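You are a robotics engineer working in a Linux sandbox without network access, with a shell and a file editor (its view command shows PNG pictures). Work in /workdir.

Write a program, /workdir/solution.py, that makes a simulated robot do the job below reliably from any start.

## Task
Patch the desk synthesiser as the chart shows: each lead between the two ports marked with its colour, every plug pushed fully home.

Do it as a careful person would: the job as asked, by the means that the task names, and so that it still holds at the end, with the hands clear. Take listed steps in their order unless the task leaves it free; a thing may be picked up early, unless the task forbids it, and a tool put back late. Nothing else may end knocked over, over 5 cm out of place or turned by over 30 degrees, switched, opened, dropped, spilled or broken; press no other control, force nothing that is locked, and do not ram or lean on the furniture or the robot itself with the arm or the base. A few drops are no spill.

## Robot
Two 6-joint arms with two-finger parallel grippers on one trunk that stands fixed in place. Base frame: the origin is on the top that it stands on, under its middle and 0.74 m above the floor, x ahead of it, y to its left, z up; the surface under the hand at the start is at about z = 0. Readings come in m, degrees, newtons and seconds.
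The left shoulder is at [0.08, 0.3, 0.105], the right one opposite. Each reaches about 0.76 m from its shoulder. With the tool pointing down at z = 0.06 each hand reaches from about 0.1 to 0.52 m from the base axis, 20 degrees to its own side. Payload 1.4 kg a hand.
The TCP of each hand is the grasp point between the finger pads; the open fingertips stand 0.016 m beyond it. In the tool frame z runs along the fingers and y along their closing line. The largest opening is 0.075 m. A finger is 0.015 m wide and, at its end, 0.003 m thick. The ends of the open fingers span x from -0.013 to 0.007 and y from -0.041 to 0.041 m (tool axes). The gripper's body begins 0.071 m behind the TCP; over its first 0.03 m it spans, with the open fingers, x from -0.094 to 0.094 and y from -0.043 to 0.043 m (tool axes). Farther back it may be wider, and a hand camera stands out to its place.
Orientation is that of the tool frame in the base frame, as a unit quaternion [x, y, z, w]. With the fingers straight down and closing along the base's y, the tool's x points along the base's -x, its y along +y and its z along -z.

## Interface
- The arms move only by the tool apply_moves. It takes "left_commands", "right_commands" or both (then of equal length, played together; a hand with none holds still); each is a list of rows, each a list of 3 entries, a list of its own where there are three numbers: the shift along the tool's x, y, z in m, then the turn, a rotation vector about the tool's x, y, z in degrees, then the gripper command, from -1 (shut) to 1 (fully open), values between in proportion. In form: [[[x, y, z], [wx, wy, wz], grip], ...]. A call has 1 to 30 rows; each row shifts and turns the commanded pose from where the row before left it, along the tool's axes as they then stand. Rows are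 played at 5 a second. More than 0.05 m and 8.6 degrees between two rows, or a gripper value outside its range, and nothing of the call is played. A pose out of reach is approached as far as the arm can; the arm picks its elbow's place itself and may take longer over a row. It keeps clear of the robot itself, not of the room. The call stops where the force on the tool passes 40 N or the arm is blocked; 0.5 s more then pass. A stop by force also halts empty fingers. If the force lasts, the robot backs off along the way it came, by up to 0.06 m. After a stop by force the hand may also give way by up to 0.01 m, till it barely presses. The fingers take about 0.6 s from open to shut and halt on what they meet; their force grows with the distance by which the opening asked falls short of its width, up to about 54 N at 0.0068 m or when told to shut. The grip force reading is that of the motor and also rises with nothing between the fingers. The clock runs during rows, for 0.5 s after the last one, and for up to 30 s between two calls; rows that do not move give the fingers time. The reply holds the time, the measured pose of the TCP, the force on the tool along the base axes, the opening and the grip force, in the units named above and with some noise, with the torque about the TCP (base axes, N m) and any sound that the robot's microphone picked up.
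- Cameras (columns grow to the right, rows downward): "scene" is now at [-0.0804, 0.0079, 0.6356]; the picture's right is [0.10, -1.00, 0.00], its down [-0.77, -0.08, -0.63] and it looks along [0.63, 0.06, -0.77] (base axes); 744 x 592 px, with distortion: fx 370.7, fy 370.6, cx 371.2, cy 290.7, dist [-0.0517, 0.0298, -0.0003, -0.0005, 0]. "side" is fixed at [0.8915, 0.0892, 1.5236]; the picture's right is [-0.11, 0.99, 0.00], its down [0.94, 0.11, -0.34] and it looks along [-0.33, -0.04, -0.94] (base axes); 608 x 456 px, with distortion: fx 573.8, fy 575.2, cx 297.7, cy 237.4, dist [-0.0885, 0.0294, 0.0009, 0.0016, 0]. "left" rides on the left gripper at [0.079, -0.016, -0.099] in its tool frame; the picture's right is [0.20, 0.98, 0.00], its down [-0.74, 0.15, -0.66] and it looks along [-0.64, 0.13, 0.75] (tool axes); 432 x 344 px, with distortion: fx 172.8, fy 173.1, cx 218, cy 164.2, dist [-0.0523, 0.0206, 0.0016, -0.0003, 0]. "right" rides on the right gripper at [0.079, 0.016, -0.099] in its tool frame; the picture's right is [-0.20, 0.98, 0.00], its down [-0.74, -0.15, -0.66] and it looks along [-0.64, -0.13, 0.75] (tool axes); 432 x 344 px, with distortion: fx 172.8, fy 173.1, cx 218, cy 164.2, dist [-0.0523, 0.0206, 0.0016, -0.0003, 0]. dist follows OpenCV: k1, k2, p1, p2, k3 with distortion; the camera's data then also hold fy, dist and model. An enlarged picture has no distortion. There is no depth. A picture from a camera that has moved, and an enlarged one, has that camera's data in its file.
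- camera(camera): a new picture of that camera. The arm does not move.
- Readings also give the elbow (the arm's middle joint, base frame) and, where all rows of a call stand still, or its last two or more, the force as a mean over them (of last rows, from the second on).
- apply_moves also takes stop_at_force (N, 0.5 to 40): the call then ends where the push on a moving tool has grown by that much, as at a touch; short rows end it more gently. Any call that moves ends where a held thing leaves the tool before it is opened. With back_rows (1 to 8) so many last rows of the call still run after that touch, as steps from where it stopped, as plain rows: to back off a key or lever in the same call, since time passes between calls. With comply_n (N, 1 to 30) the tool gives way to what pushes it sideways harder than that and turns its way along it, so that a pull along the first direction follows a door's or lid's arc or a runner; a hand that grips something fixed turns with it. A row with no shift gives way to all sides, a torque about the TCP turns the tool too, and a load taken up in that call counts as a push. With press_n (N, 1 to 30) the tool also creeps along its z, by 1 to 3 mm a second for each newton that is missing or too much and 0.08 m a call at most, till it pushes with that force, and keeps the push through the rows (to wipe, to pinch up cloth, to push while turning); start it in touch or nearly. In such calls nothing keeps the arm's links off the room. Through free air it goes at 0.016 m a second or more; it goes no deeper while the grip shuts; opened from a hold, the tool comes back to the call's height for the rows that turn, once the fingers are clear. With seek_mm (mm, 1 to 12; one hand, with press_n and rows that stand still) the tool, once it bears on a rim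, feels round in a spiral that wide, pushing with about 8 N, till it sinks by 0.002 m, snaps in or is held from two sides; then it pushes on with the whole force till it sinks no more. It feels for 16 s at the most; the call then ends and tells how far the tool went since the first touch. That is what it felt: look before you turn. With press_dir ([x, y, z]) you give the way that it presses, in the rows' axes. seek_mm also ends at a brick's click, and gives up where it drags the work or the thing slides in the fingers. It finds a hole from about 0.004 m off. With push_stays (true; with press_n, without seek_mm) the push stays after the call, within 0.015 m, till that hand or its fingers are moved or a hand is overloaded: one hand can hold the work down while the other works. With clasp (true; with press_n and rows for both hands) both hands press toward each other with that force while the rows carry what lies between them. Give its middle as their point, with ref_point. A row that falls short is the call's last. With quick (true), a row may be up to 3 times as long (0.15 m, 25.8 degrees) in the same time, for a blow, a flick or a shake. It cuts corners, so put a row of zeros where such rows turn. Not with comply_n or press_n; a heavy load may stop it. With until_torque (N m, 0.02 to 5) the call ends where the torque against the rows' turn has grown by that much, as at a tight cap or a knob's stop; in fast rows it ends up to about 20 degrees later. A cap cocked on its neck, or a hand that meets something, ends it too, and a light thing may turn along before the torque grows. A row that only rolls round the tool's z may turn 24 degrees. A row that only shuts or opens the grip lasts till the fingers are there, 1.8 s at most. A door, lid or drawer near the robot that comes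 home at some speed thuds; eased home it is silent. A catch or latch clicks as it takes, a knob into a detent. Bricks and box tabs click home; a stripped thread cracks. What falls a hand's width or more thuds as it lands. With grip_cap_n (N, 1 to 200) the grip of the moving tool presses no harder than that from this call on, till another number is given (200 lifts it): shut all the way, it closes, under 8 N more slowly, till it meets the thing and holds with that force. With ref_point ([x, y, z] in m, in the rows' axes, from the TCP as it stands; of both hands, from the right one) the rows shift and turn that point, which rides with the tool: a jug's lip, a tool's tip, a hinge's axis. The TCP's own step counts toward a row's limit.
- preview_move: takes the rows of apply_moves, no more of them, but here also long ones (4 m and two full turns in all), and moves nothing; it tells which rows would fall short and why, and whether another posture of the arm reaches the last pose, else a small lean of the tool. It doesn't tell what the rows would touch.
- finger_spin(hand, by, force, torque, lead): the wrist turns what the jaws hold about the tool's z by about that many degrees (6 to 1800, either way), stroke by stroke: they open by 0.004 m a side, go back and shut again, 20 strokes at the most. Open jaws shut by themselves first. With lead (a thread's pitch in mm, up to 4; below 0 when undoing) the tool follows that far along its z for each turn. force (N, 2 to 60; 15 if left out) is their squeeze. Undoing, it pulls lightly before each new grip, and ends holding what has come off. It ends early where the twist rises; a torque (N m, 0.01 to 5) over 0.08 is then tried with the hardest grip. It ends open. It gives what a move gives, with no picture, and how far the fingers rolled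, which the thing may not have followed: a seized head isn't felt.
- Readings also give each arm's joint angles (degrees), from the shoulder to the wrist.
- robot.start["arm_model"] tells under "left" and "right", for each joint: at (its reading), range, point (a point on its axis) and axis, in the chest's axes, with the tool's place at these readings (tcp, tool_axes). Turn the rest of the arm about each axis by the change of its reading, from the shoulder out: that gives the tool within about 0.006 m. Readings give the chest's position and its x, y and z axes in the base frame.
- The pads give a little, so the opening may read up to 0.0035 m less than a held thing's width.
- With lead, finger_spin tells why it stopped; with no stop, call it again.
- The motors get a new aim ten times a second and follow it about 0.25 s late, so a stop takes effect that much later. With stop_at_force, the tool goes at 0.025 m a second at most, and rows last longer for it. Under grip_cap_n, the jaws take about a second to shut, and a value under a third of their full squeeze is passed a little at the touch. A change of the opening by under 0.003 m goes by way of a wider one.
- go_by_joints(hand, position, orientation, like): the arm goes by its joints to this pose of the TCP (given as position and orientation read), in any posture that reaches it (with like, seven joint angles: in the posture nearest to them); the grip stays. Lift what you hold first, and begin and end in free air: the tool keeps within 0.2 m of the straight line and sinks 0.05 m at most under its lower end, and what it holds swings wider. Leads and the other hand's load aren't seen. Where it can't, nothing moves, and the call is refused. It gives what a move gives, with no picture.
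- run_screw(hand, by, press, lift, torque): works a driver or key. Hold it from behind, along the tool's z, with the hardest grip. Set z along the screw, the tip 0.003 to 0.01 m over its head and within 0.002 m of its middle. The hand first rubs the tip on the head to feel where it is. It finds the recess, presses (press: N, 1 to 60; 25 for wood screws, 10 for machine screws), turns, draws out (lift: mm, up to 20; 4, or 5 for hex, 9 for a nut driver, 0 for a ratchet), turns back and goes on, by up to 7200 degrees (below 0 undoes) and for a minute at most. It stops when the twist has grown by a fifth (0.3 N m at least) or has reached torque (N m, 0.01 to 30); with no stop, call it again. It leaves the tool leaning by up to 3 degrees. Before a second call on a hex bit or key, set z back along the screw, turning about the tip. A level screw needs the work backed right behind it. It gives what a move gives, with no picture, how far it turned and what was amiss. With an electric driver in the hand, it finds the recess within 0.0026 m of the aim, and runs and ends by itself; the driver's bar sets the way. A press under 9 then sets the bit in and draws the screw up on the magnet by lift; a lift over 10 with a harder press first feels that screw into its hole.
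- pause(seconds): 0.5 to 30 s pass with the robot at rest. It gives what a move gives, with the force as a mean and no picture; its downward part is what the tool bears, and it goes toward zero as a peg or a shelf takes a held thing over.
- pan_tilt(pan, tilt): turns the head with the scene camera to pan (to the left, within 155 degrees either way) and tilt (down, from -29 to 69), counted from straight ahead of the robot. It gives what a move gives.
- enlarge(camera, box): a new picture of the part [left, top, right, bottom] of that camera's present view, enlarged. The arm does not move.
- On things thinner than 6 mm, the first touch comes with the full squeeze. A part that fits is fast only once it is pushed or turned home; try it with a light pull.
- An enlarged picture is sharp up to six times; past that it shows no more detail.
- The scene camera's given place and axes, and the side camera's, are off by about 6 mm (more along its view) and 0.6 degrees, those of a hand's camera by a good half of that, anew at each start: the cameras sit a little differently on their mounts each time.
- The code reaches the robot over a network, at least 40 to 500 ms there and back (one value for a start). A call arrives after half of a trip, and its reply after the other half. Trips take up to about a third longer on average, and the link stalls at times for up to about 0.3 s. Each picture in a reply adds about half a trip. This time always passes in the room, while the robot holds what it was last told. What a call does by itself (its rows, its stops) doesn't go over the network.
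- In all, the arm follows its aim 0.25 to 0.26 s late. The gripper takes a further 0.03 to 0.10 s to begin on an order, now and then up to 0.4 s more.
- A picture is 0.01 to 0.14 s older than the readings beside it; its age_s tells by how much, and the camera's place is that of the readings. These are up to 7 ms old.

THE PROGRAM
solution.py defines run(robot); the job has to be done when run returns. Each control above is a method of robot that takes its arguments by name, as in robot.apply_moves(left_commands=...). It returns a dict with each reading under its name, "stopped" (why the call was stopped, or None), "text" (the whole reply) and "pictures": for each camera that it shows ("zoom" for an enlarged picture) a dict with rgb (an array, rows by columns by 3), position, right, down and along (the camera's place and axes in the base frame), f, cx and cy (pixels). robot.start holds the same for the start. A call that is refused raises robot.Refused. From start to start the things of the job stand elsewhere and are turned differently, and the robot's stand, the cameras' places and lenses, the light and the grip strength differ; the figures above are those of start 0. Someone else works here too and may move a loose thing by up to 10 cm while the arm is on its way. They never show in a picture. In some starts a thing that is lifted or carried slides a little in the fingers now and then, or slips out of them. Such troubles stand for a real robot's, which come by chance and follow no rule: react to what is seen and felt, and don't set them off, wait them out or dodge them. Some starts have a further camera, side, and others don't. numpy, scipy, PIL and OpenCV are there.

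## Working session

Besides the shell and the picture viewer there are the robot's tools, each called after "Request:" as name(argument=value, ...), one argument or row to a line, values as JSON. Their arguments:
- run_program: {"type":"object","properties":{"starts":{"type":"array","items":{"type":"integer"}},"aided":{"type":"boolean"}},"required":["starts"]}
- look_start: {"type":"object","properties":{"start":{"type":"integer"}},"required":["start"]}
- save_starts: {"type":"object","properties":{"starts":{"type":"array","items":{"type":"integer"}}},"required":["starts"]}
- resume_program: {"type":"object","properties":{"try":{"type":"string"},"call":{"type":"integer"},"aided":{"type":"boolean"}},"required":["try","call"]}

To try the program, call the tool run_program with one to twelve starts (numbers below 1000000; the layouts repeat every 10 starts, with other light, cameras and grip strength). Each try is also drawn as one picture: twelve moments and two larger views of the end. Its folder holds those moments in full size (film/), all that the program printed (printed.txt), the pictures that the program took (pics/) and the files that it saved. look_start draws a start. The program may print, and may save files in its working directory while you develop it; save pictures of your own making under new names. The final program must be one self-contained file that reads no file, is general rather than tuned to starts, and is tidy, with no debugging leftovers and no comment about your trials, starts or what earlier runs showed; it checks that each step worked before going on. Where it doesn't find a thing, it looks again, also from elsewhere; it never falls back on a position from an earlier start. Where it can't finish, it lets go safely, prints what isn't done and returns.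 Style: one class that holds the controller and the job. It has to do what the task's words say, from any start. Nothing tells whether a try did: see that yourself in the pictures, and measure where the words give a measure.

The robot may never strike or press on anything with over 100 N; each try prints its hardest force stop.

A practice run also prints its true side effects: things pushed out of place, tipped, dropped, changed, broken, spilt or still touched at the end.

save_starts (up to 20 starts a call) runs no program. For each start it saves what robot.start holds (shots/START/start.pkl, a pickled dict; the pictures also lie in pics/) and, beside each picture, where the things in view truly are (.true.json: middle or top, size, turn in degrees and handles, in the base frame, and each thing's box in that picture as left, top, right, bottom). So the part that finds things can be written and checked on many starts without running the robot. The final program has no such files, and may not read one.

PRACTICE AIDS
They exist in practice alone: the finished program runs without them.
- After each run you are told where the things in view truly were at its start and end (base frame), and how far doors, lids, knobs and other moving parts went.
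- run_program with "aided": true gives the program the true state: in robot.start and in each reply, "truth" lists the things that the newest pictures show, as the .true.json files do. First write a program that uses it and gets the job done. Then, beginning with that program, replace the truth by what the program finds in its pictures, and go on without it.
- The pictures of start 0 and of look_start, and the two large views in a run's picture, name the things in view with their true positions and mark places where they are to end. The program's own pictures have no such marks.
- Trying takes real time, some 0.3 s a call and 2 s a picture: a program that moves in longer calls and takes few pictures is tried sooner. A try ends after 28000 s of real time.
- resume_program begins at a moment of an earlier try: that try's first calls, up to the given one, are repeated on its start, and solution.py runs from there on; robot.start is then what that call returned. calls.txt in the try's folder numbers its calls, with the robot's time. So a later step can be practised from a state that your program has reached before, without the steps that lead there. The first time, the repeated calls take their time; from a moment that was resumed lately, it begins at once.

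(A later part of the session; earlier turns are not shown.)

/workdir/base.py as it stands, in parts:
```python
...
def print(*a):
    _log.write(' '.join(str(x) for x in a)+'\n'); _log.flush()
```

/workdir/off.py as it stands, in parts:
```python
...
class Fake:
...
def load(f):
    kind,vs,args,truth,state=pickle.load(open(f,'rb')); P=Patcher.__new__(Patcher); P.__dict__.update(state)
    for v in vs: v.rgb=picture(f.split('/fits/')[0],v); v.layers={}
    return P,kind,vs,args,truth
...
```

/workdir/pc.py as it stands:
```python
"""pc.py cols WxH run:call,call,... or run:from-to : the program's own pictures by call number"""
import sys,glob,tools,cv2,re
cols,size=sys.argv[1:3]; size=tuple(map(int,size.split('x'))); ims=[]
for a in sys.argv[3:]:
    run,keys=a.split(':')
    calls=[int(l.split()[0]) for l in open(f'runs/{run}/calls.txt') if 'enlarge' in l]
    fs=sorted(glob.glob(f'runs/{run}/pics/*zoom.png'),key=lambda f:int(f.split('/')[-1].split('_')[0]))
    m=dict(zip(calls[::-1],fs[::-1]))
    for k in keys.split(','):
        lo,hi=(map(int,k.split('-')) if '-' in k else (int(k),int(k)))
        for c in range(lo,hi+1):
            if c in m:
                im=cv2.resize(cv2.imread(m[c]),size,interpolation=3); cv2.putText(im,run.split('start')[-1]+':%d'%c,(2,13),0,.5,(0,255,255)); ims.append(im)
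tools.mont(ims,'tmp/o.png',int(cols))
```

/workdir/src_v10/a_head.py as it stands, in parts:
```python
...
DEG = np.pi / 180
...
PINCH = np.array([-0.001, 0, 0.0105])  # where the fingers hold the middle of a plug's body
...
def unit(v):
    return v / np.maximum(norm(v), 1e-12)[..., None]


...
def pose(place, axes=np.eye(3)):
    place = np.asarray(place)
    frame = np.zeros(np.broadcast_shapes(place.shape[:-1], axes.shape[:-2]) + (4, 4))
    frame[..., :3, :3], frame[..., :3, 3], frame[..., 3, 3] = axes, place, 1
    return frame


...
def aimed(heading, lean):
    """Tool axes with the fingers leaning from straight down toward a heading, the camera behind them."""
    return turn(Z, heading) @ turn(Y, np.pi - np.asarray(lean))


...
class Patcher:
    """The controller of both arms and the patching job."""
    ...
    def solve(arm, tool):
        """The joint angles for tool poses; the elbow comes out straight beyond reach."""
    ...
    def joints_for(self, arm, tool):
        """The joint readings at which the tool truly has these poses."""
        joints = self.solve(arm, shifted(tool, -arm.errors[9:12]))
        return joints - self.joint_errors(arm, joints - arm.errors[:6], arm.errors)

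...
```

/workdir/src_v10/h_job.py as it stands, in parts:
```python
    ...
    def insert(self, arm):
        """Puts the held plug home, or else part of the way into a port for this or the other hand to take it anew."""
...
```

View /workdir/tmp/o.png

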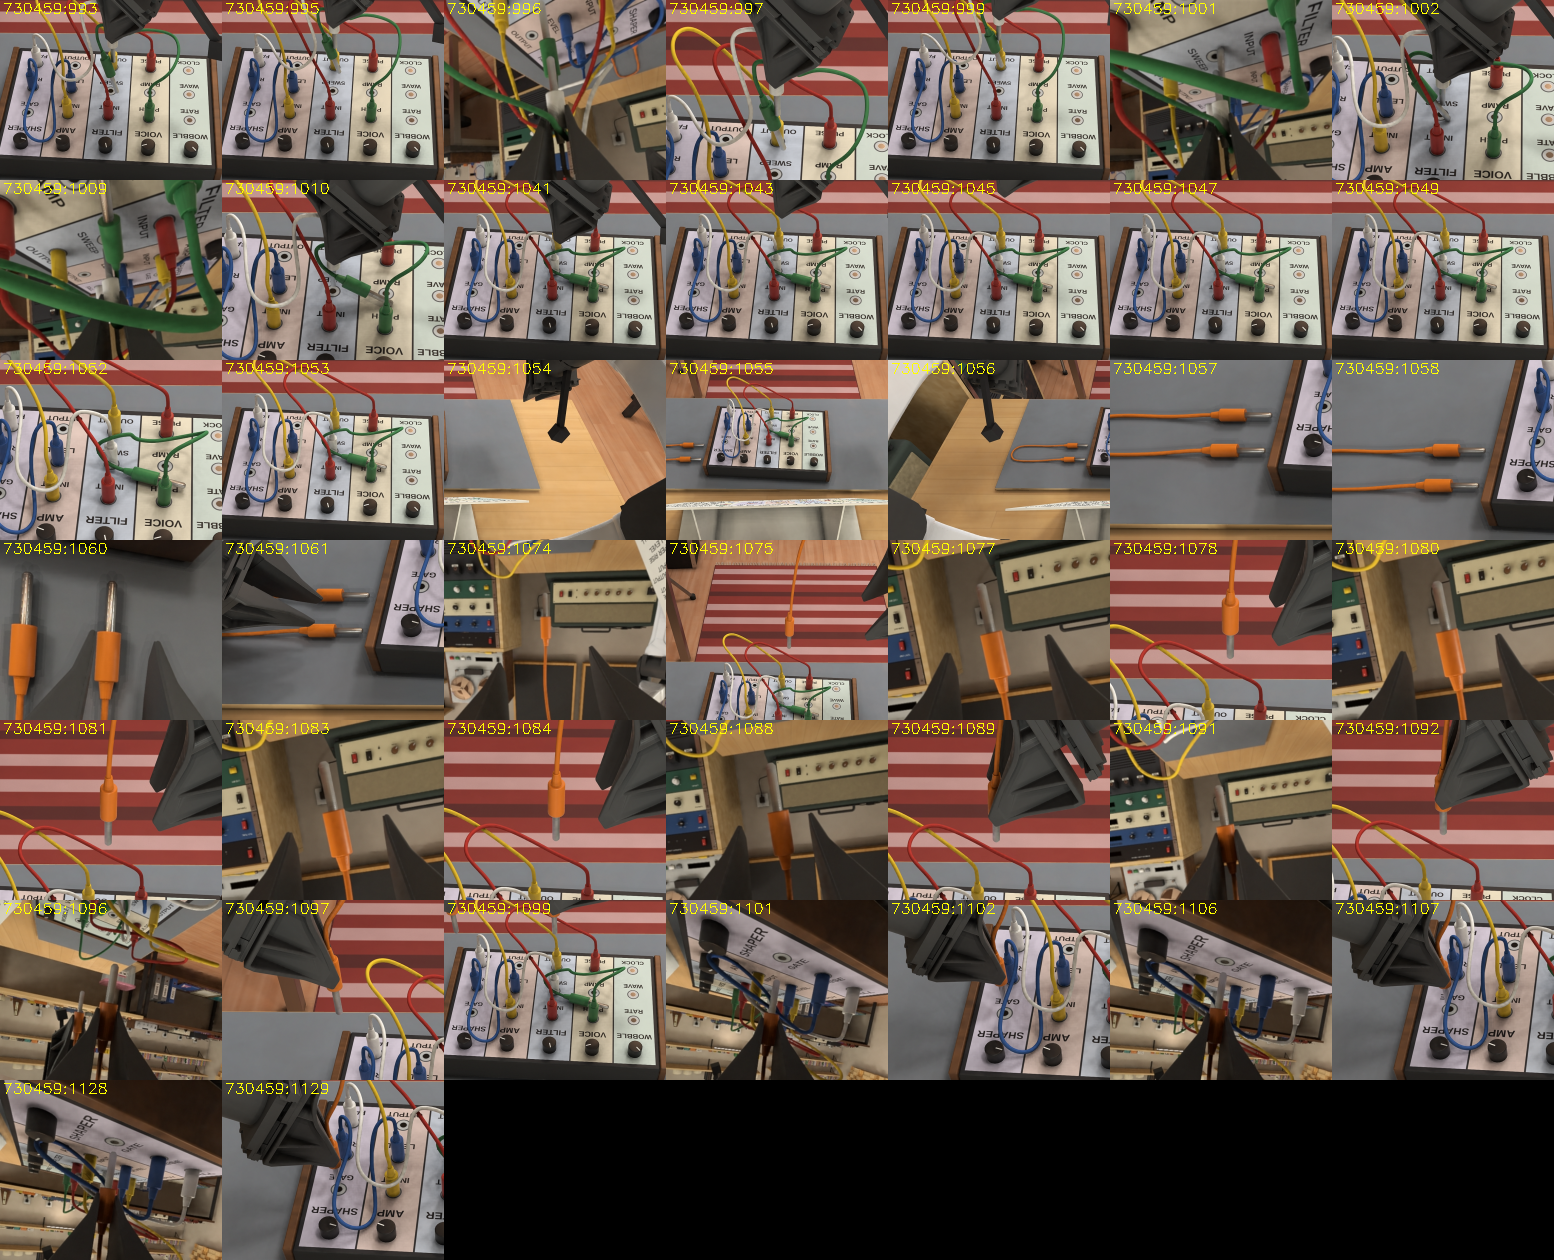

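```bash
cd /workdir; sed -n 860,992p runs/040_start730459/calls.txt | awk '{printf "%s:%s ", $1,substr($4,1,2)} END{print ""}'; python3 pc.py 6 260x210 040_start730459:880-993; python3 -c "
import cv2; print(cv2.imread('tmp/o.png').shape)"
```

```text
860:ap 861:ap 862:ap 863:ap 864:ap 865:ap 866:ap 867:ap 868:ap 869:ap 870:ap 871:ap 872:ap 873:en 874:ap 875:en 876:ap 877:en 878:ap 879:en 880:ap 881:en 882:ap 883:ap 884:en 885:en 886:en 887:ap 888:en 889:ap 890:en 891:en 892:ap 893:en 894:en 895:ap 896:ap 897:ap 898:ap 899:ap 900:ap 901:ap 902:ap 903:ap 904:ap 905:ap 906:ap 907:ap 908:ap 909:ap 910:ap 911:ap 912:ap 913:ap 914:ap 915:ap 916:ap 917:ap 918:ap 919:ap 920:ap 921:ap 922:en 923:ap 924:en 925:ap 926:en 927:ap 928:en 929:ap 930:en 931:ap 932:ap 933:en 934:en 935:ap 936:ap 937:en 938:en 939:ap 940:ap 941:ap 942:ap 943:ap 944:ap 945:ap 946:ap 947:ap 948:ap 949:ap 950:ap 951:ap 952:ap 953:ap 954:ap 955:ap 956:ap 957:ap 958:ap 959:ap 960:ap 961:en 962:ap 963:en 964:ap 965:en 966:ap 967:en 968:ap 969:en 970:ap 971:ap 972:en 973:en 974:ap 975:ap 976:en 977:en 978:ap 979:ap 980:ap 981:ap 982:ap 983:ap 984:ap 985:ap 986:ap 987:ap 988:ap 989:go 990:ap 991:go 992:ap 
(1050, 1560, 3)
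```

View /workdir/tmp/o.png

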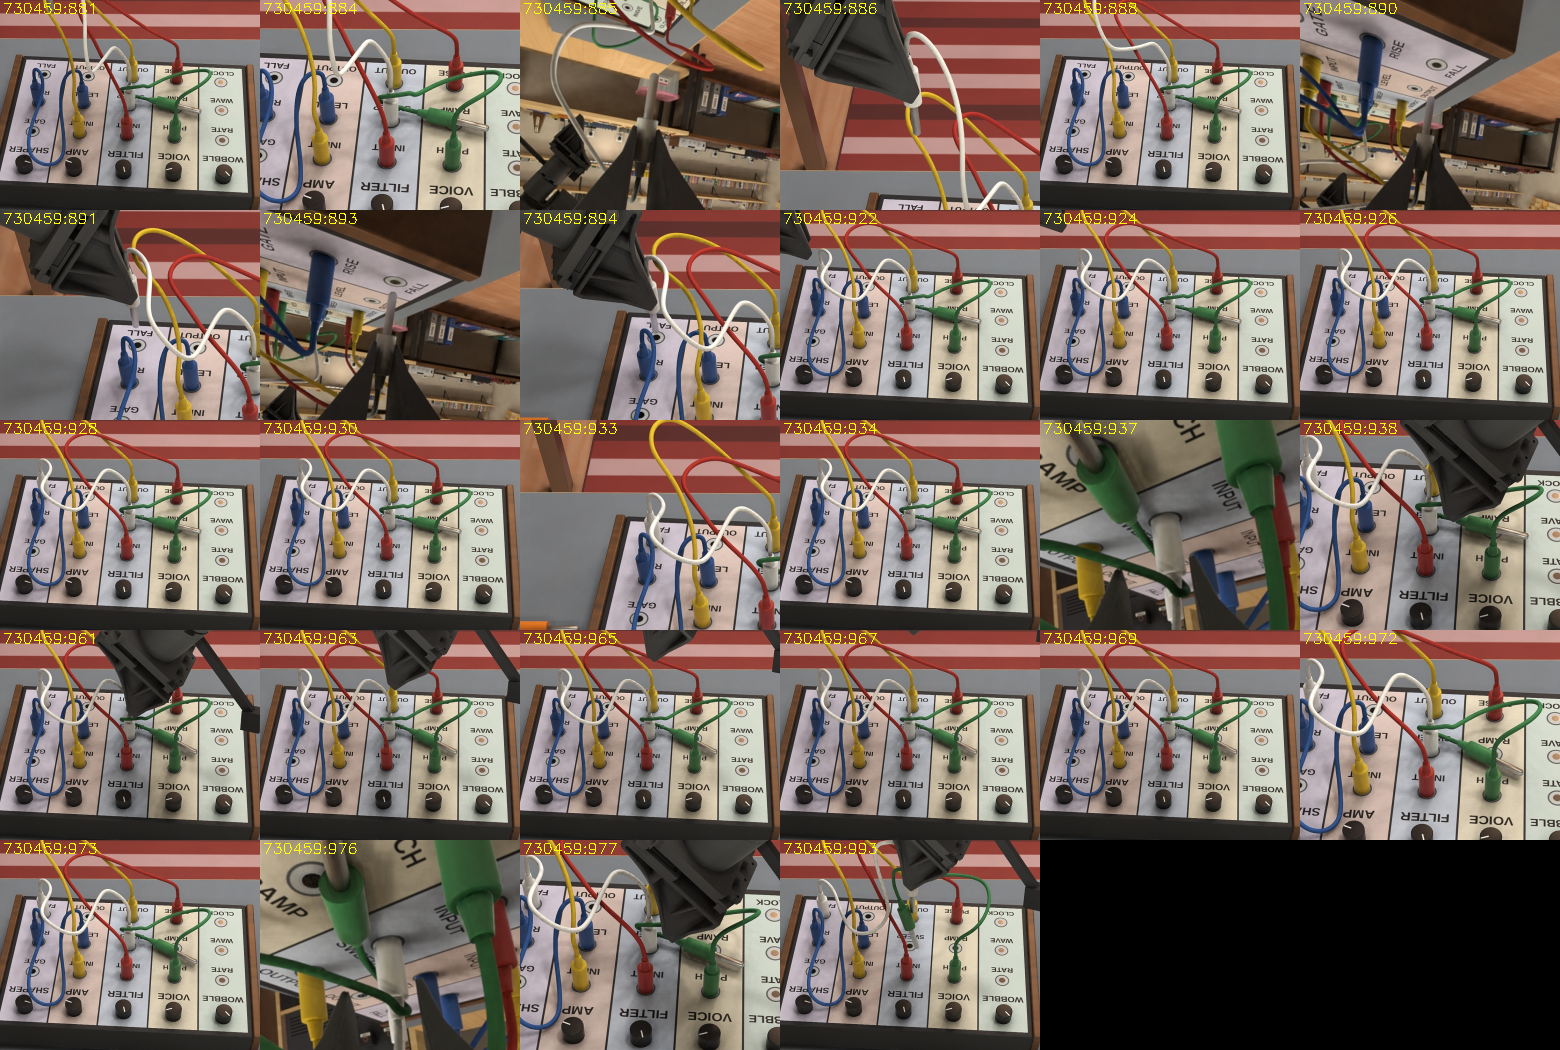

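```bash
cd /workdir; python3 pc.py 6 260x210 040_start730459:810-880; python3 -c "
import cv2; print(cv2.imread('tmp/o.png').shape)"; sed -n 810,880p runs/040_start730459/calls.txt | awk '{printf "%s:%s ", $1,substr($4,1,2)} END{print ""}'
```

```text
(630, 1560, 3)
810:ap 811:ap 812:ap 813:ap 814:ap 815:ap 816:ap 817:ap 818:ap 819:ap 820:ap 821:ap 822:ap 823:ap 824:ap 825:ap 826:ap 827:ap 828:en 829:ap 830:en 831:ap 832:en 833:ap 834:ap 835:en 836:ap 837:en 838:ap 839:ap 840:ap 841:en 842:en 843:ap 844:en 845:ap 846:en 847:en 848:ap 849:ap 850:ap 851:en 852:en 853:ap 854:ap 855:ap 856:ap 857:ap 858:ap 859:ap 860:ap 861:ap 862:ap 863:ap 864:ap 865:ap 866:ap 867:ap 868:ap 869:ap 870:ap 871:ap 872:ap 873:en 874:ap 875:en 876:ap 877:en 878:ap 879:en 880:ap 
```

View /workdir/tmp/o.png

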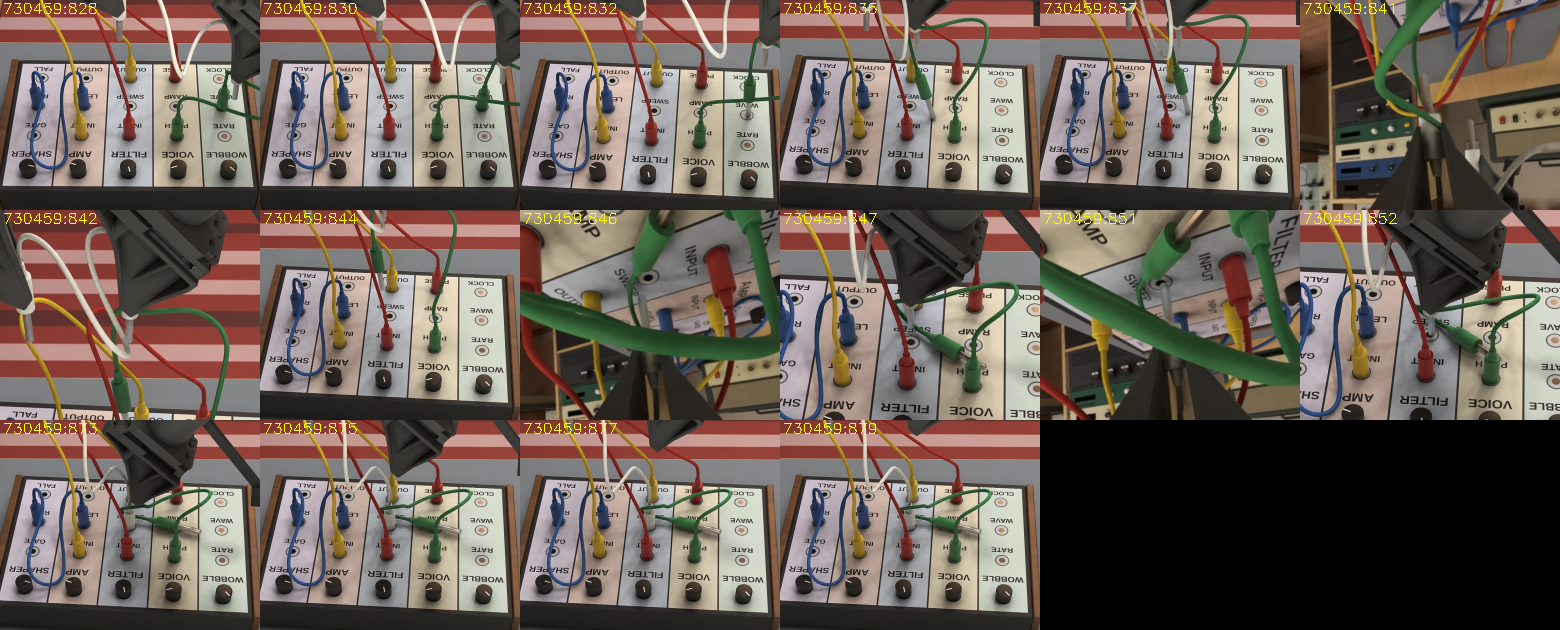

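```bash
cd /workdir; for r in runs/039_* runs/040_*; do echo "$r $(tail -1 $r/calls.txt) pauses=$(grep -c pause $r/calls.txt) gbj=$(grep -c go_by $r/calls.txt) pics=$(ls $r/pics 2>/dev/null | grep -c zoom.png)"; done; ls runs/040_start730459/pics | grep zoom | head -4; cat runs/040_start730459/pics/$(ls runs/040_start730459/pics | grep zoom.json | head -1); cat off.py | head -40
```

```text
runs/039_start100 1072 1289.4 s enlarge pauses=28 gbj=7 pics=384
runs/039_start101 1290 1556.7 s enlarge pauses=44 gbj=4 pics=464
runs/039_start102 1044 1458.0 s enlarge pauses=26 gbj=7 pics=358
runs/039_start103 1081 1597.3 s enlarge pauses=26 gbj=9 pics=373
runs/039_start104 1152 1549.4 s enlarge pauses=25 gbj=11 pics=374
runs/039_start105 1168 1649.7 s enlarge pauses=24 gbj=3 pics=383
runs/039_start106 1174 1510.2 s enlarge pauses=25 gbj=4 pics=382
runs/039_start107 1048 1339.5 s enlarge pauses=27 gbj=8 pics=370
runs/039_start108 1195 1400.9 s enlarge pauses=32 gbj=1 pics=405
runs/039_start109 1034 1223.1 s enlarge pauses=23 gbj=8 pics=361
runs/039_start111 1186 1738.9 s enlarge pauses=38 gbj=8 pics=432
runs/039_start115 1229 1570.0 s enlarge pauses=22 gbj=2 pics=391
runs/040_start1484 1061 1289.2 s enlarge pauses=26 gbj=11 pics=373
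runs/040_start20771 1265 1471.7 s enlarge pauses=26 gbj=6 pics=422
runs/040_start25062 1092 1248.8 s enlarge pauses=18 gbj=10 pics=354
runs/040_start3876 1113 1244.2 s enlarge pauses=22 gbj=4 pics=366
runs/040_start4120 1165 1405.9 s enlarge pauses=34 gbj=9 pics=407
runs/040_start512347 1127 1345.0 s enlarge pauses=25 gbj=7 pics=371
runs/040_start64837 1261 2016.2 s enlarge pauses=34 gbj=5 pics=420
runs/040_start66205 1157 1333.6 s enlarge pauses=21 gbj=1 pics=384
runs/040_start730459 1841 2606.1 s enlarge pauses=52 gbj=16 pics=609
runs/040_start7731 1228 1505.5 s enlarge pauses=26 gbj=5 pics=417
runs/040_start8098 1144 1387.0 s enlarge pauses=24 gbj=1 pics=377
runs/040_start90313 1107 1414.9 s enlarge pauses=25 gbj=5 pics=386
003_zoom.json
003_zoom.png
004_zoom.json
004_zoom.png
{"position": [-0.0844, 0.0002, 0.6299], "right": [0.0022, -1.0, 0.0], "down": [-0.8185, -0.0018, -0.5745], "along": [0.5745, 0.0013, -0.8185], "f": 793.0, "cx": 369.6, "cy": 390.7, "age_s": 0.029}"""offline helpers"""
import numpy as np, cv2, pickle, glob, json, time, os, tools
np.set_printoptions(precision=4,suppress=True,linewidth=170)
exec(''.join(open(f).read() for f in sorted(glob.glob('/workdir/src/[a-z]_*.py'))))
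class Fake:
    def __init__(s,st): s.start=pickle.load(open(f'/workdir/shots/{st}/start.pkl','rb'))
def mkview(P,cam,p,frame=None,hands=()):
    return SimpleNamespace(camera=cam,frame=P.camera_pose(p) if frame is None else frame,rgb=p['rgb'].astype('f4')/255,f=p['f'],centre=np.array([p['cx'],p['cy']]),layers={},hands=list(hands))
def draw(P,v,fits,size=300,half=0.05,at=None):
    c=project(v,fits[0].point if at is None else at); r=half*v.f/max(into(v.frame,fits[0].point if at is None else at)[2],.03); k=size/2/r
    M=np.array([[k,0,size/2-k*c[0]],[0,k,size/2-k*c[1]]])
    im=cv2.warpAffine((v.rgb[...,::-1]*255).astype('u1'),M,(size,size),flags=2)
    for f in fits:
        pl,_,_=P.outline(f.point,f.axis,v.frame[:3,3])
        for u,h in zip(project(v,pl),P.hidden(v,pl)):
            cv2.circle(im,tuple(np.clip((M@[*u,1]*16),-1e6,1e6).astype(int)),16,(255,255,0) if h else (255,0,255),-1,16,4)
    if fits and hasattr(fits[0],'body'): cv2.putText(im,'%.2f %.2f'%(fits[0].body,fits[0].shaft),(2,14),0,.5,(0,255,255))
    return im
_pics={}
def picture(run,v):
    if run not in _pics:
        _pics[run]=[(f[:-5]+'.png',json.load(open(f))) for f in sorted(glob.glob(run+'/pics/*zoom.json'))]
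    c=[f for f,j in _pics[run] if abs(j['f']-v.f)<.06 and abs(j['cx']-v.centre[0])<.06 and abs(j['cy']-v.centre[1])<.06]
    if len(c)>1 and hasattr(v,'sig'): c=[f for f in c if abs(int(cv2.imread(f).astype(int).sum())-v.sig)<50] or c
    return cv2.imread(c[-1])[...,::-1].astype('f4')/255
def load(f):
    kind,vs,args,truth,state=pickle.load(open(f,'rb')); P=Patcher.__new__(Patcher); P.__dict__.update(state)
    for v in vs: v.rgb=picture(f.split('/fits/')[0],v); v.layers={}
    return P,kind,vs,args,truth
def state(f):
    P=Patcher.__new__(Patcher); P.__dict__.update(pickle.load(open(f,'rb'))); return P
def put(P,arm,q,opening=None):
    T=P.chain(arm,q)[0]; arm.command=T; P.reading=dict(P.reading)
    P.reading[arm.hand+'_position']=T[:3,3]; P.reading[arm.hand+'_orientation']=Rotation.from_matrix(T[:3,:3]).as_quat()
    if opening is not None: P.reading[arm.hand+'_gripper_width']=opening
_casts={}
def loadb(f,wb=True):
    kind,vs,args,truth,state=pickle.load(open(f,'rb')); P=Patcher.__new__(Patcher); P.__dict__.update(state)
    run=f.split('/fits/')[0]
    if run not in _casts: _casts[run]=pickle.load(open(run+'/cast.pkl','rb'))
```

```bash
cd /workdir; grep -n "    def \|    # " solution.py | sed -n 25,200p | awk -F'[:(]' '{printf "%s:%s; ", $1, $2}' | sed 's/    def //g'; echo; sed -n '/    # The job/,$p' solution.py | tail -260
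```

```text
365:reach; 372:rest; 378:    # Keeping clear; 381:hand_balls; 394:clearance; 422:chart_distance; 425:brush; 434:loops; 439:tangle; 445:span; 447:    tails; 457:    # Cameras; 460:camera_pose; 464:camera_frame; 470:look; 485:balance; 491:    # Panel and chart; 494:ink; 504:ring; 511:best_shift; 519:widened; 522:search_panel; 534:match_marks; 552:register; 557:    misses; 570:find_panel; 588:follow_panel; 594:    moved; 604:track_panel; 618:panel_moved; 627:watch_loops; 635:hole; 638:locate; 645:learn_errors; 654:    misses; 661:read_chart; 678:    standing; 699:trace_chart; 712:dot_response; 725:    # Seeing plugs; 728:colour_map; 738:layers; 747:outline; 767:hidden; 785:edge_strength; 792:edge_samples; 799:plug_scores; 813:hanging_scores; 824:held_scores; 837:scatter_fit; 847:edge_fit; 853:    seen_at; 888:ground; 894:blobs; 913:likely_plugs; 923:leaning; 932:spot_plugs; 945:fit_on_ray; 958:rested; 975:middle; 978:    # Choosing postures; 981:grasp_pose; 989:approaches; 995:slant; 998:heading; 1001:upright; 1007:awkwardness; 1021:pick_options; 1035:entry_cost; 1045:entry_options; 1053:heading_costs; 1059:onward; 1064:spare_ports; 1070:port_for; 1078:usable; 1083:allot; 1087:plan; 1104:lead_order; 1106:    rank; 1112:    # Getting ready; 1114:viewpoints; 1134:calibrate; 1155:study_chart; 1169:prepare; 1184:    # Finding the leads; 1186:survey; 1196:search_rounds; 1219:close_views; 1222:refit; 1224:    place; 1236:seek_hanging; 1241:    best_tilts; 1258:spot_hanging; 1279:gauge; 1290:inspect; 1299:    # Handling a plug; 1301:clench; 1312:take; 1352:lift; 1371:headroom; 1375:rise; 1391:carry; 1408:raised; 1413:levelled; 1420:hang; 1433:hand_over; 1444:catch; 1449:    pinch; 1452:    grasp; 1492:hover; 1500:sight_held; 1515:likeliest_hold; 1538:tip; 1541:enter;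 1570:stir; 1578:dip; 1594:bear; 1601:push; 1603:    depth; 1623:regrip; 1645:set_down; 1656:let_go; 1667:    # The job; 1669:pick; 1690:meeting_spot; 1694:share; 1701:line_up; 1711:insert; 1726:advance; 1744:recover; 1761:clear_hands; 1772:patch; 1787:note; 1790:work; 
    # The job

    def pick(self, ends):
        """Takes up the plug of a lead that is next in turn; a standing one is the easiest to take."""
        self.watch_loops(self.track_panel())
        choices = [plug for plug in ends if plug.port is not None and (plug.mate.port is None or not plug.home)]
        if not choices:
            self.survey(ends)
            choices = [plug for plug in ends if plug.point is not None]
        if not choices:
            raise Setback(f"the {ends[0].colour} lead was not found")
        plug = min(choices, key=lambda plug: self.plan(plug).cost)
        plan = self.take(plug)
        plug.pushes += plug.port == plug.goal
        if plug.mate.port is not None and plug.port == plug.goal and plug.pushes < 2:
            self.push(plan.arm, self.hole(plug.goal) + plan.drift)
            self.let_go(plan.arm)
            self.inspect(plug)
        else:
            if plug.port is not None and plug.mate.port is None:
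                plug.draws.append(plan.angle)
            self.lift(plan.arm)

    def meeting_spot(self):
        """Where a plug is to hang: over the panel, and where both upper arms pass the chart."""
        return np.array([0.385, self.chart[1, 3], PANEL_Z + ALOFT + 0.045])

    def share(self, arm):
        """Lets the mate of the held plug hang, for the other hand to take it."""
        arm.grasp.offers += 1
        self.hang(arm, self.meeting_spot())
        self.catch(self.other(arm), arm.held.mate, self.meeting_spot())
        self.sight_held(self.other(arm))

    def line_up(self):
        """Holds both plugs upright side by side, the one that has farthest to go over its port; returns its arm."""
        lower, upper = sorted(self.arms.values(), key=lambda arm: self.tip(arm)[2])
        self.hover(upper, self.tip(lower) + 0.12 * upper.side * Y)
        first = min(self.arms.values(), key=lambda arm: arm.side * PORTS[arm.held.goal, 1])
        shift = self.hole(first.grasp.port) - self.tip(first)
        for arm in sorted(self.arms.values(), key=lambda arm: -arm.side * shift[1]):
            self.hover(arm, self.tip(arm) + shift)
        return first

    def insert(self, arm):
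        """Puts the held plug home, or else part of the way into a port for this or the other hand to take it anew."""
        plug = arm.held
        self.sight_held(arm)
        if not self.usable(arm):
            raise Setback(f"the {plug.colour} plug sits too askew in the fingers")
        hole = self.enter(arm, arm.grasp.port)
        self.push(arm, hole)
        if not plug.home and self.regrip(arm, hole):
            if plug.port != plug.goal:
                return self.lift(arm)
            self.push(arm, hole)
        self.let_go(arm)
        self.inspect(plug)

    def advance(self, ends):
        """Does the next step with a lead, whichever that is for what the hands hold."""
        holding = [arm for arm in self.arms.values() if arm.held]
        awkward = [arm for arm in holding if not self.usable(arm)]
        if not holding:
            self.pick(ends)
        elif len(holding) == 2 and awkward:
            giver = max(awkward, key=lambda arm: arm.grasp.offers)
            self.hand_over(giver, self.other(giver), self.meeting_spot())
        elif len(holding) == 2:
            self.insert(self.line_up())
        elif holding[0].held.mate.port is None and holding[0].grasp.offers < 3:
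            self.share(holding[0])
        elif awkward:
            self.set_down(holding[0])
        else:
            self.insert(holding[0])

    def recover(self, ends):
        """After a setback, notes which plugs are lost, raises those still held and draws the other hands back."""
        for arm in self.arms.values():
            if arm.held and self.opening(arm) < 0.009:
                arm.held.point = None if arm.held.port is None else arm.held.point
                arm.held = None
        for arm in self.arms.values():
            with contextlib.suppress(*self.troubles):
                if not arm.held or arm.held.port is not None:
                    self.let_go(arm)
                elif self.tip(arm)[2] < ALOFT:
                    self.rise(arm, self.raised(arm, self.tool(arm), 0,
                                               PANEL_Z + self.headroom(arm.held) - self.tip(arm)[2]))
        for plug in ends:
            if plug.port is not None:
                self.inspect(plug)

    def clear_hands(self):
        """Lays down whatever the hands still hold, and draws them back."""
        for arm in self.arms.values():
            with contextlib.suppress(*self.troubles):
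                if arm.held:
                    self.set_down(arm)
            with contextlib.suppress(*self.troubles):
                if arm.held:
                    self.let_go(arm)
                self.rest(arm)

    def patch(self, colour):
        """Works at one lead till both its plugs are home, or else lays it down."""
        ends, setbacks = [plug for plug in self.plugs if plug.colour == colour], 0
        for _ in range(40):
            if setbacks > 7 or all(plug.home for plug in ends):
                break
            try:
                self.advance(ends)
            except self.troubles as setback:
                self.note(setback)
                setbacks += 1
                self.recover(ends)
        self.clear_hands()

    @staticmethod
    def note(setback):
        print(f"Setback: {setback}.")

    def work(self):
        """Patches all leads, looks them over and mends what is amiss; says what remains undone."""
        try:
            self.prepare()
            for _ in range(3):
                for colour in self.lead_order():
                    self.patch(colour)
                self.track_panel()
                for plug in self.plugs:
                    if plug.port is not None:
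                        self.inspect(plug)
                if all(plug.home for plug in self.plugs):
                    break
        except self.troubles as setback:
            self.note(setback)
            self.clear_hands()
        undone = sorted({plug.colour for plug in self.plugs if not plug.home}) if self.plugs else list(COLOURS)
        print(f"Not patched: {', '.join(undone)}." if undone else "All leads are patched.")


def run(robot):
    Patcher(robot).work()
```

```bash
cd /workdir; python3 - <<'E'
import glob,itertools
for r in sorted(glob.glob('runs/039_*')+glob.glob('runs/040_*')):
    c=[l.split() for l in open(r+'/calls.txt')]
    b=[]
    for k,g in itertools.groupby(c,key=lambda l:l[3]):
        g=list(g)
        if k=='enlarge' and len(g)>=11: b.append((int(g[0][0]),len(g)))
    print(r.split('start')[-1],len(c),b)
E
python3 pc.py 7 222x180 040_start730459:1226-1345; sed -n 1299,1500p solution.py
```

```text
100 1072 [(1058, 15)]
101 1290 [(1276, 15)]
102 1044 [(1031, 14)]
103 1081 [(1068, 14)]
104 1152 [(1138, 15)]
105 1168 [(1154, 15)]
106 1174 [(1161, 14)]
107 1048 [(1034, 15)]
108 1195 [(1181, 15)]
109 1034 [(1021, 14)]
111 1186 [(1172, 15)]
115 1229 [(1215, 15)]
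1484 1061 [(1048, 14)]
20771 1265 [(1251, 15)]
25062 1092 [(1078, 15)]
3876 1113 [(1099, 15)]
4120 1165 [(1151, 15)]
512347 1127 [(1113, 15)]
64837 1261 [(1247, 15)]
66205 1157 [(1143, 15)]
730459 1841 [(1210, 16), (1609, 18), (1827, 15)]
7731 1228 [(1215, 14)]
8098 1144 [(1130, 15)]
90313 1107 [(1093, 15)]
    # Handling a plug

    def clench(self, arm, plug, point):
        """Shuts the fingers on the plug, whose point the arm reckons to be at this place."""
        tool = self.tool(arm)
        self.set_fingers(arm, 0)
        if not 0.0105 < self.opening(arm) < 0.015:
            raise Setback(f"the {plug.colour} plug is not between the fingers")
        axis = unit(plug.axis @ tool[:3, :3] * [1, 0, 1])
        arm.held = plug
        arm.grasp = SimpleNamespace(point=into(tool, point) * [1, 0, 1], axis=axis, first_axis=axis,
                                    evidence={}, offers=0, entries=[], port=None, source=plug.port, origin=tool)

    def take(self, plug):
        """Looks at a lying or standing plug from close by and grips it; returns the plan for it."""
        drift, arm = 0, None
        for _ in range(4):
            plan = self.plan(plug)
            if np.isinf(plan.cost):
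                raise Setback(f"a {plug.colour} plug lies where no hand can take it")
            approach = self.approaches(plug.axis, plan.angle)
            grasp = self.grasp_pose(plug.point + drift + 0.002 * Z * (plug.port is not None),
                                    plug.axis, plan.slant, approach)
            back = Z if plug.port is None else -grasp[:3, 2]
            ready = self.joints_for(plan.arm, shifted(grasp, 0.04 * back))
            if arm is plan.arm and abs(ready - self.joints(arm)).max() < 12 * DEG:
                break
            arm = plan.arm
            if plug.point[2] < PANEL_Z - 0.005:
                self.reach(arm, ready, 0.027)
            else:
                self.reach(arm, self.joints_near(arm, shifted(grasp, 0.04 * back + 0.135 * Z)), 0.027)
                self.glide(arm, shifted(grasp, 0.04 * back), 0.02)
            views = self.close_views(arm, plug.point)
            if plug.port is None:
                fit = self.refit(views, plug)
                if fit.score < 0.35:
                    raise Setback(f"a {plug.colour} plug is no longer where it was")
                plug.point, plug.axis, drift = fit.point, fit.axis, fit.drift
            else:
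                self.locate(arm, views[0])
                drift = out_of(self.camera_frame(arm.hand), into(views[0].frame, plug.point)) - plug.point
        else:
            raise Setback(f"a {plug.colour} plug does not show clearly")
        self.glide(arm, shifted(grasp, 0.014 * back))
        self.steer(arm, self.tool(arm), shifted(grasp, 0.007 * back))
        if self.settle(arm, grasp, 0.0015, 3) > 0.005 and plug.port is None:
            steeper = plan.slant + 0.1 * np.sin(2 * plan.slant)  # the heel of the hand bears on the desk
            self.settle(arm, self.grasp_pose(plug.point + drift, plug.axis, steeper, approach), 0.002, 2)
        self.clench(arm, plug, plug.point + drift)
        plan.drift = drift
        return plan

    def lift(self, arm):
        """Lifts the held plug off the ground, or draws it out of its port."""
        plug, start = arm.held, self.tool(arm)
        if plug.port is not None:
            depth = PANEL_Z + SHAFT - plug.point[2]
            for force in np.arange(3, 24, 2):
                risen = self.tool(arm)[2, 3] - start[2, 3]
                if risen > depth - 0.002:
                    break
                self.bear(arm, shifted(start, (risen + 0.003) * Z), -force)
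            else:
                raise Setback(f"the {plug.colour} plug does not come out of its port")
        plug.port, plug.home = None, False
        if plug.point[2] > PANEL_Z - 0.005:
            self.rise(arm, self.raised(arm, start, 0.05, self.headroom(plug) + 0.015))
        else:
            self.glide(arm, shifted(start, 0.05 * Z))

    @staticmethod
    def headroom(plug):
        """How high a plug is carried over the panel: lower, if its cable could pull at the synthesiser."""
        return ALOFT if plug.mate.port is None else 0.1

    def rise(self, arm, goal):
        """Goes up in steps. If that moves the synthesiser, the camera passes over the tautest loop to shed it."""
        loops, height = self.loops(), self.tool(arm)[2, 3]
        while height < goal[2, 3]:
            height = height + 0.035 if loops and height < goal[2, 3] - 0.045 else goal[2, 3]
            self.glide(arm, shifted(goal, (height - goal[2, 3]) * Z), 0.02)
            if loops and self.panel_moved():
                camera = out_of(self.tool(arm), HOOKS[2])
                ends = loops.pop(np.argmin(abs(norm(loops - camera).sum(1) - CABLE)))
                way = (ends.mean(0) - camera) * [1, 1, 0]
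                height = max(height - 0.035, 0.15)
                self.glide(arm, shifted(goal, (height - goal[2, 3]) * Z))
                goal = shifted(goal, unit(way) * min(norm(way) + 0.04, 0.15))
                self.glide(arm, shifted(goal, (height - goal[2, 3]) * Z))
                self.panel_moved()

    def carry(self, arm, goal):
        """Takes the held plug across the panel.

        From port to port it goes in steps. If the synthesiser follows, the fingers have shut
        round another cable too, and the plug is laid down where it was drawn out.
        """
        plug, grasp = arm.held, arm.grasp
        wary = None not in (grasp.source, plug.mate.port)
        for steps in range(1 + wary * int(norm((goal - self.tool(arm))[:2, 3]) / 0.035), 0, -1):
            self.glide(arm, goal, 0.02, 1 / steps)
            if self.panel_moved(0.006) and wary:
                self.crowding[grasp.source] += 0.2
                self.glide(arm, shifted(grasp.origin, 0.025 * Z))
                plug.point = None
                self.let_go(arm)
                raise Setback(f"a cable was caught up with the {plug.colour} plug")

    def raised(self, arm, tool, least, most):
        """The tool pose moved up by as much, between least and most, as the held lead allows."""
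        tools = shifted(tool, np.linspace(most, least, 12)[:, None] * Z)
        return tools[np.argmax(np.r_[self.span(arm, tools[:-1]) < SPAN, True])]

    def levelled(self, arm, spot, pitch=82 * DEG, droop=10 * DEG):
        """Joint angles that hold the plug about level, its tail turned inward and its cable over a spot."""
        heading = np.arctan2(*(spot - arm.base)[1::-1]) + arm.side * 5 * DEG
        axes = turn(Z, heading) @ turn(Y, pitch) @ turn(Z, arm.side * (np.sign(self.slant(arm)) * 90 * DEG + droop))
        return self.joints_near(
            arm, pose(spot + TRAIL * (axes @ arm.grasp.axis) * [1, 1, 0] - axes @ arm.grasp.point, axes))

    def hang(self, arm, spot):
        """Holds the plug up so that its mate hangs at a spot above the panel.

        The hand rolls only while it points down, or the cable would wind round the fingers.
        """
        now, goal = self.joints(arm), self.levelled(arm, spot + DROP * Z)
        if self.tool(arm)[2, 3] < 0.35:
            stoop = np.r_[now[0], np.array([2, 70, 80, 0]) * DEG]
            tall = np.r_[now[0], np.array([-6, 36, 52]) * DEG, goal[4:]]
            self.play(arm, [np.r_[stoop, now[5]], np.r_[stoop, goal[5]], tall], 0.025)
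        if abs(goal - self.joints(arm)).max() > 4 * DEG:
            self.play(arm, [goal], eased=True)

    def hand_over(self, giver, taker, spot):
        """Of two hands that hold a lead, one lets go, so that its plug hangs from the other at the spot."""
        if self.tool(taker)[2, 3] < 0.5:
            aside = spot + [0.01, 0.185 * giver.side, 0.16]
            self.play(giver, [self.levelled(giver, aside, 100 * DEG, -20 * DEG)], 0.025)
            self.play(taker, [self.levelled(taker, spot + DROP * Z)], 0.025)
            self.play(giver, [self.levelled(giver, spot + 0.045 * Z, 108 * DEG, -20 * DEG)], 0.02)
        self.set_fingers(giver, 0.06)
        giver.held = None
        self.glide(giver, shifted(self.tool(giver), [-0.03, 0.08 * giver.side, -0.02]), 0.006)

    def catch(self, arm, plug, spot):
        """Grips the plug that hangs near the spot, once it is still; the hand lies flatter if it pushes the cable away.

        A plug whose tip is kinked toward the hand is gripped higher up, to leave room for the camera later.
        """
        def pinch():
            return self.middle(plug) - 0.012 * max(arm.side * plug.axis[1], 0) * plug.axis

        def grasp(back):
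            along = aimed(-arm.side * 90 * DEG, lean)[:, 2]
            across = unit(np.cross(along, plug.axis * [1, 0, 1]))
            axes = np.c_[np.cross(across, along), across, along]
            return pose(pinch() + back * arm.side * Y - axes @ PINCH, axes)

        lean = 58 * DEG
        for shift, kink in (([0, 0, 0.03], 24), ([-0.04, 0, 0.06], 56), ([0.04, 0, 0.04], 40), ([-0.02, 0, 0.1], 56)):
            plug.point, plug.axis = spot, -Z
            self.reach(arm, self.joints_near(arm, shifted(grasp(0.13), shift)), 0.07)
            self.reading = self.robot.pause(seconds=4)
            if self.seek_hanging(self.close_views(arm, spot + 0.02 * Z, 0.13), plug, spot, kink * DEG):
                break
        else:
            raise Setback(f"the hanging {plug.colour} plug does not show")
        arm.grip = 0.2
        self.glide(arm, grasp(0.045), 0.015)
        places, chases = [plug.point], 0
        for step in range(16):
            fit = self.spot_hanging(self.close_views(arm, plug.point, 0.055), plug)
            if fit:
                plug.point, plug.axis = fit.point + fit.drift * [1, 0, 1], fit.axis
                places.append(plug.point)
            ahead, across, up = (PINCH - into(self.tool(arm), pinch())) @ turn(Y, lean)
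            sway = norm(np.ptp(places[-3 if ahead > 0.025 else -2:], axis=0) * [0.5, 1, 0])
            if fit and sway < 0.004 + 0.0003 * step:
                if abs(across) < 0.011 and -0.005 < ahead < 0.0015 + 0.0002 * step and abs(up) < 0.004:
                    return self.clench(arm, plug, plug.point)
                if ahead > 0.025:
                    lean = 58 * DEG + np.interp(-arm.side * plug.axis[1], [-0.35, 0, 0.4], [-0.2, 0, 0.4])
                    self.glide(arm, grasp(0.002), 0.007)
                else:
                    chases += 1
                    lean += max(min(DEG + ahead / 0.13, 4 * DEG) * (ahead > 0.001), 3 * DEG * (chases > 2))
                self.settle(arm, grasp(-0.0015), 0.001, 2)
            else:
                self.reading = self.robot.pause(seconds=self.random.uniform(2, 3) + min(400 * sway, 8))
        self.glide(arm, grasp(0.1))
        raise Setback(f"the hanging {plug.colour} plug does not keep still")

    def hover(self, arm, tip):
        """Holds the plug upright over a place, above the finished leads, from the hand's own side."""
        headings = -arm.side * np.arange(30, 121, 10) * DEG
        tools = self.upright(arm, np.append(tip[:2], PANEL_Z + ALOFT), headings)
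        joints = np.array([self.joints_near(arm, tool) for tool in tools])
        cost = norm(np.swapaxes(self.true_pose(arm, joints) - tools, 1, 2)) @ [1, 1, 1, 50] + 2 * np.cos(headings) ** 2
        self.play(arm, [joints[cost.argmin()]], 0.025)

    def sight_held(self, arm, hole=None):
```

View /workdir/tmp/o.png

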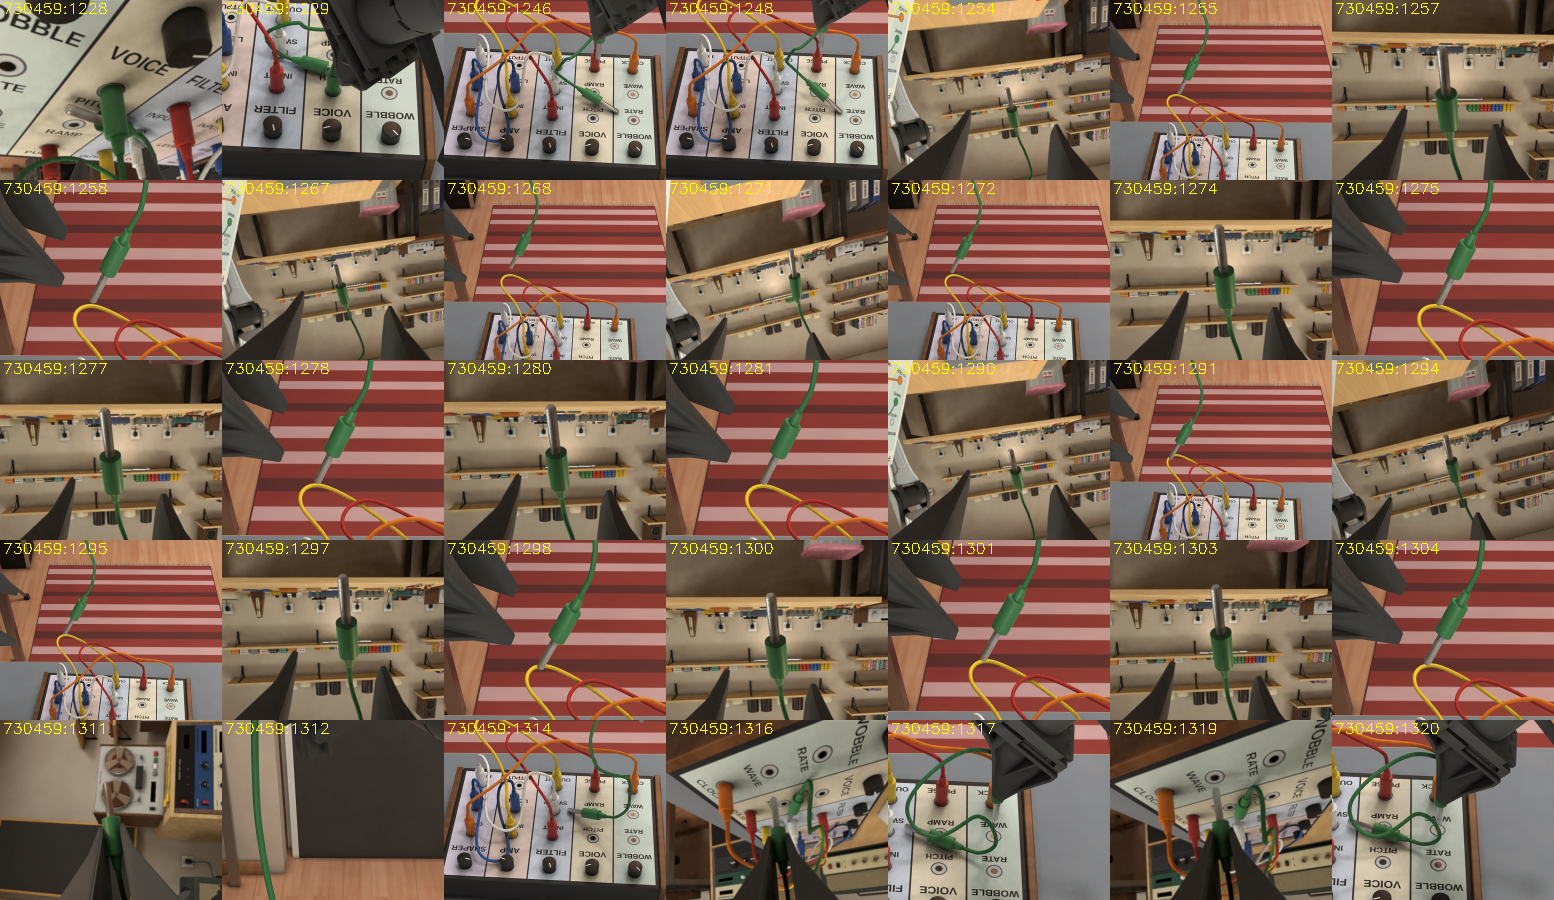

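```bash
cd /workdir; ls shots | tr '\n' ' '; sed -n 40,70p off.py; cat > tmp/r1.py <<'E'
import sys; sys.path.insert(0,'/workdir')
from off import *
run='runs/040_start730459'
calls=[int(l.split()[0]) for l in open(run+'/calls.txt') if 'enlarge' in l]
fs=sorted(glob.glob(run+'/pics/*zoom.png'),key=lambda f:int(f.split('/')[-1].split('_')[0]))
m=dict(zip(calls[::-1],fs[::-1]))
def ray(c,u,v):
    j=json.load(open(m[c][:-4]+'.json')); im=cv2.imread(m[c]); h,w=im.shape[:2]
    d=np.array(j['along'])+(u*w-j['cx'])/j['f']*np.array(j['right'])+(v*h-j['cy'])/j['f']*np.array(j['down'])
    return np.array(j['position']),unit(d)
def tri(rs):
    A=sum(np.eye(3)-np.outer(d,d) for p,d in rs); b=sum((np.eye(3)-np.outer(d,d))@p for p,d in rs); return np.linalg.solve(A,b)
sh=tri([ray(1277,110/222,92/180),ray(1278,(334-222)/222,97/180)]); tip=tri([ray(1277,104/222,50/180),ray(1278,(322-222)/222,120/180)])
print(sh,unit(tip-sh))
f=Fake(0); f.Refused=KeyError; P=Patcher(f); arm=P.arms['left']
print(f.start['arm_model']['left']['range'])
axis=unit(tip-sh)
for lean in (46.5,50,54,58,65):
    along = aimed(-arm.side * 90 * DEG, lean*DEG)[:, 2]
    across = unit(np.cross(along, axis * [1, 0, 1]))
    axes = np.c_[np.cross(across, along), across, along]
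    T=pose(sh-0.018*axis-axes@PINCH,axes)
    print(lean,P.joints_for(arm,T)/DEG)
E
python3 tmp/r1.py
```

```text
0 1 10 11 12 13 14 15 16 17 18 19 2 3 4 5 6 7 8 9     if run not in _casts: _casts[run]=pickle.load(open(run+'/cast.pkl','rb'))
    cast,m=_casts[run]
    for v in vs: v.rgb=np.ascontiguousarray(cv2.imread(m[v.n])[...,::-1].astype('f4')/255/(cast[v.camera] if wb else 1),'f4'); v.layers={}
    return P,kind,vs,args,truth
def zooms(run):
    calls=[int(l.split()[0]) for l in open(f'{run}/calls.txt') if 'enlarge' in l]
    fs=sorted(glob.glob(f'{run}/pics/*zoom.png'),key=lambda f:int(f.split('/')[-1].split('_')[0]))
    return dict(zip(calls[::-1],fs[::-1]))
def old_sag(P):
    if not hasattr(P,'crowding'):
        for a in P.arms.values(): a.errors[6:9]-=SAG
    return P
def loadc(f):
    kind,vs,args,truth,st=pickle.load(open(f,'rb')); run=f.split('/fits/')[0]
    P=state(run+'/state_prep.pkl'); P.__dict__.update(st); m=zooms(run)
    for v in vs: v.rgb=np.ascontiguousarray(cv2.imread(m[v.n])[...,::-1].astype('f4')/P.whites[v.camera],'f4'); v.layers={}
    return old_sag(P),kind,vs,args,truth
[0.3939 0.0714 0.2864] [-0.1605  0.4648 -0.8708]
[[-148.0, 173.0], [-88.0, 118.0], [0.0, 0.0], [2.0, 175.0], [-88.0, 88.0], [2.0, 178.0], [-118.0, 118.0]]
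46.5 [-21.5763  37.6541  -0.352  120.7254 -42.4189  45.8648]
50 [-20.31    37.6627  -0.3554 119.4221 -45.9241  46.5372]
54 [-18.8958  30.3823  14.7067 110.0371 -49.9442  46.9499]
58 [-17.5318  24.3527  27.4212 101.6026 -53.9648  46.9356]
65 [-15.3079  17.667   42.2127  89.677  -60.9449  45.5734]
```

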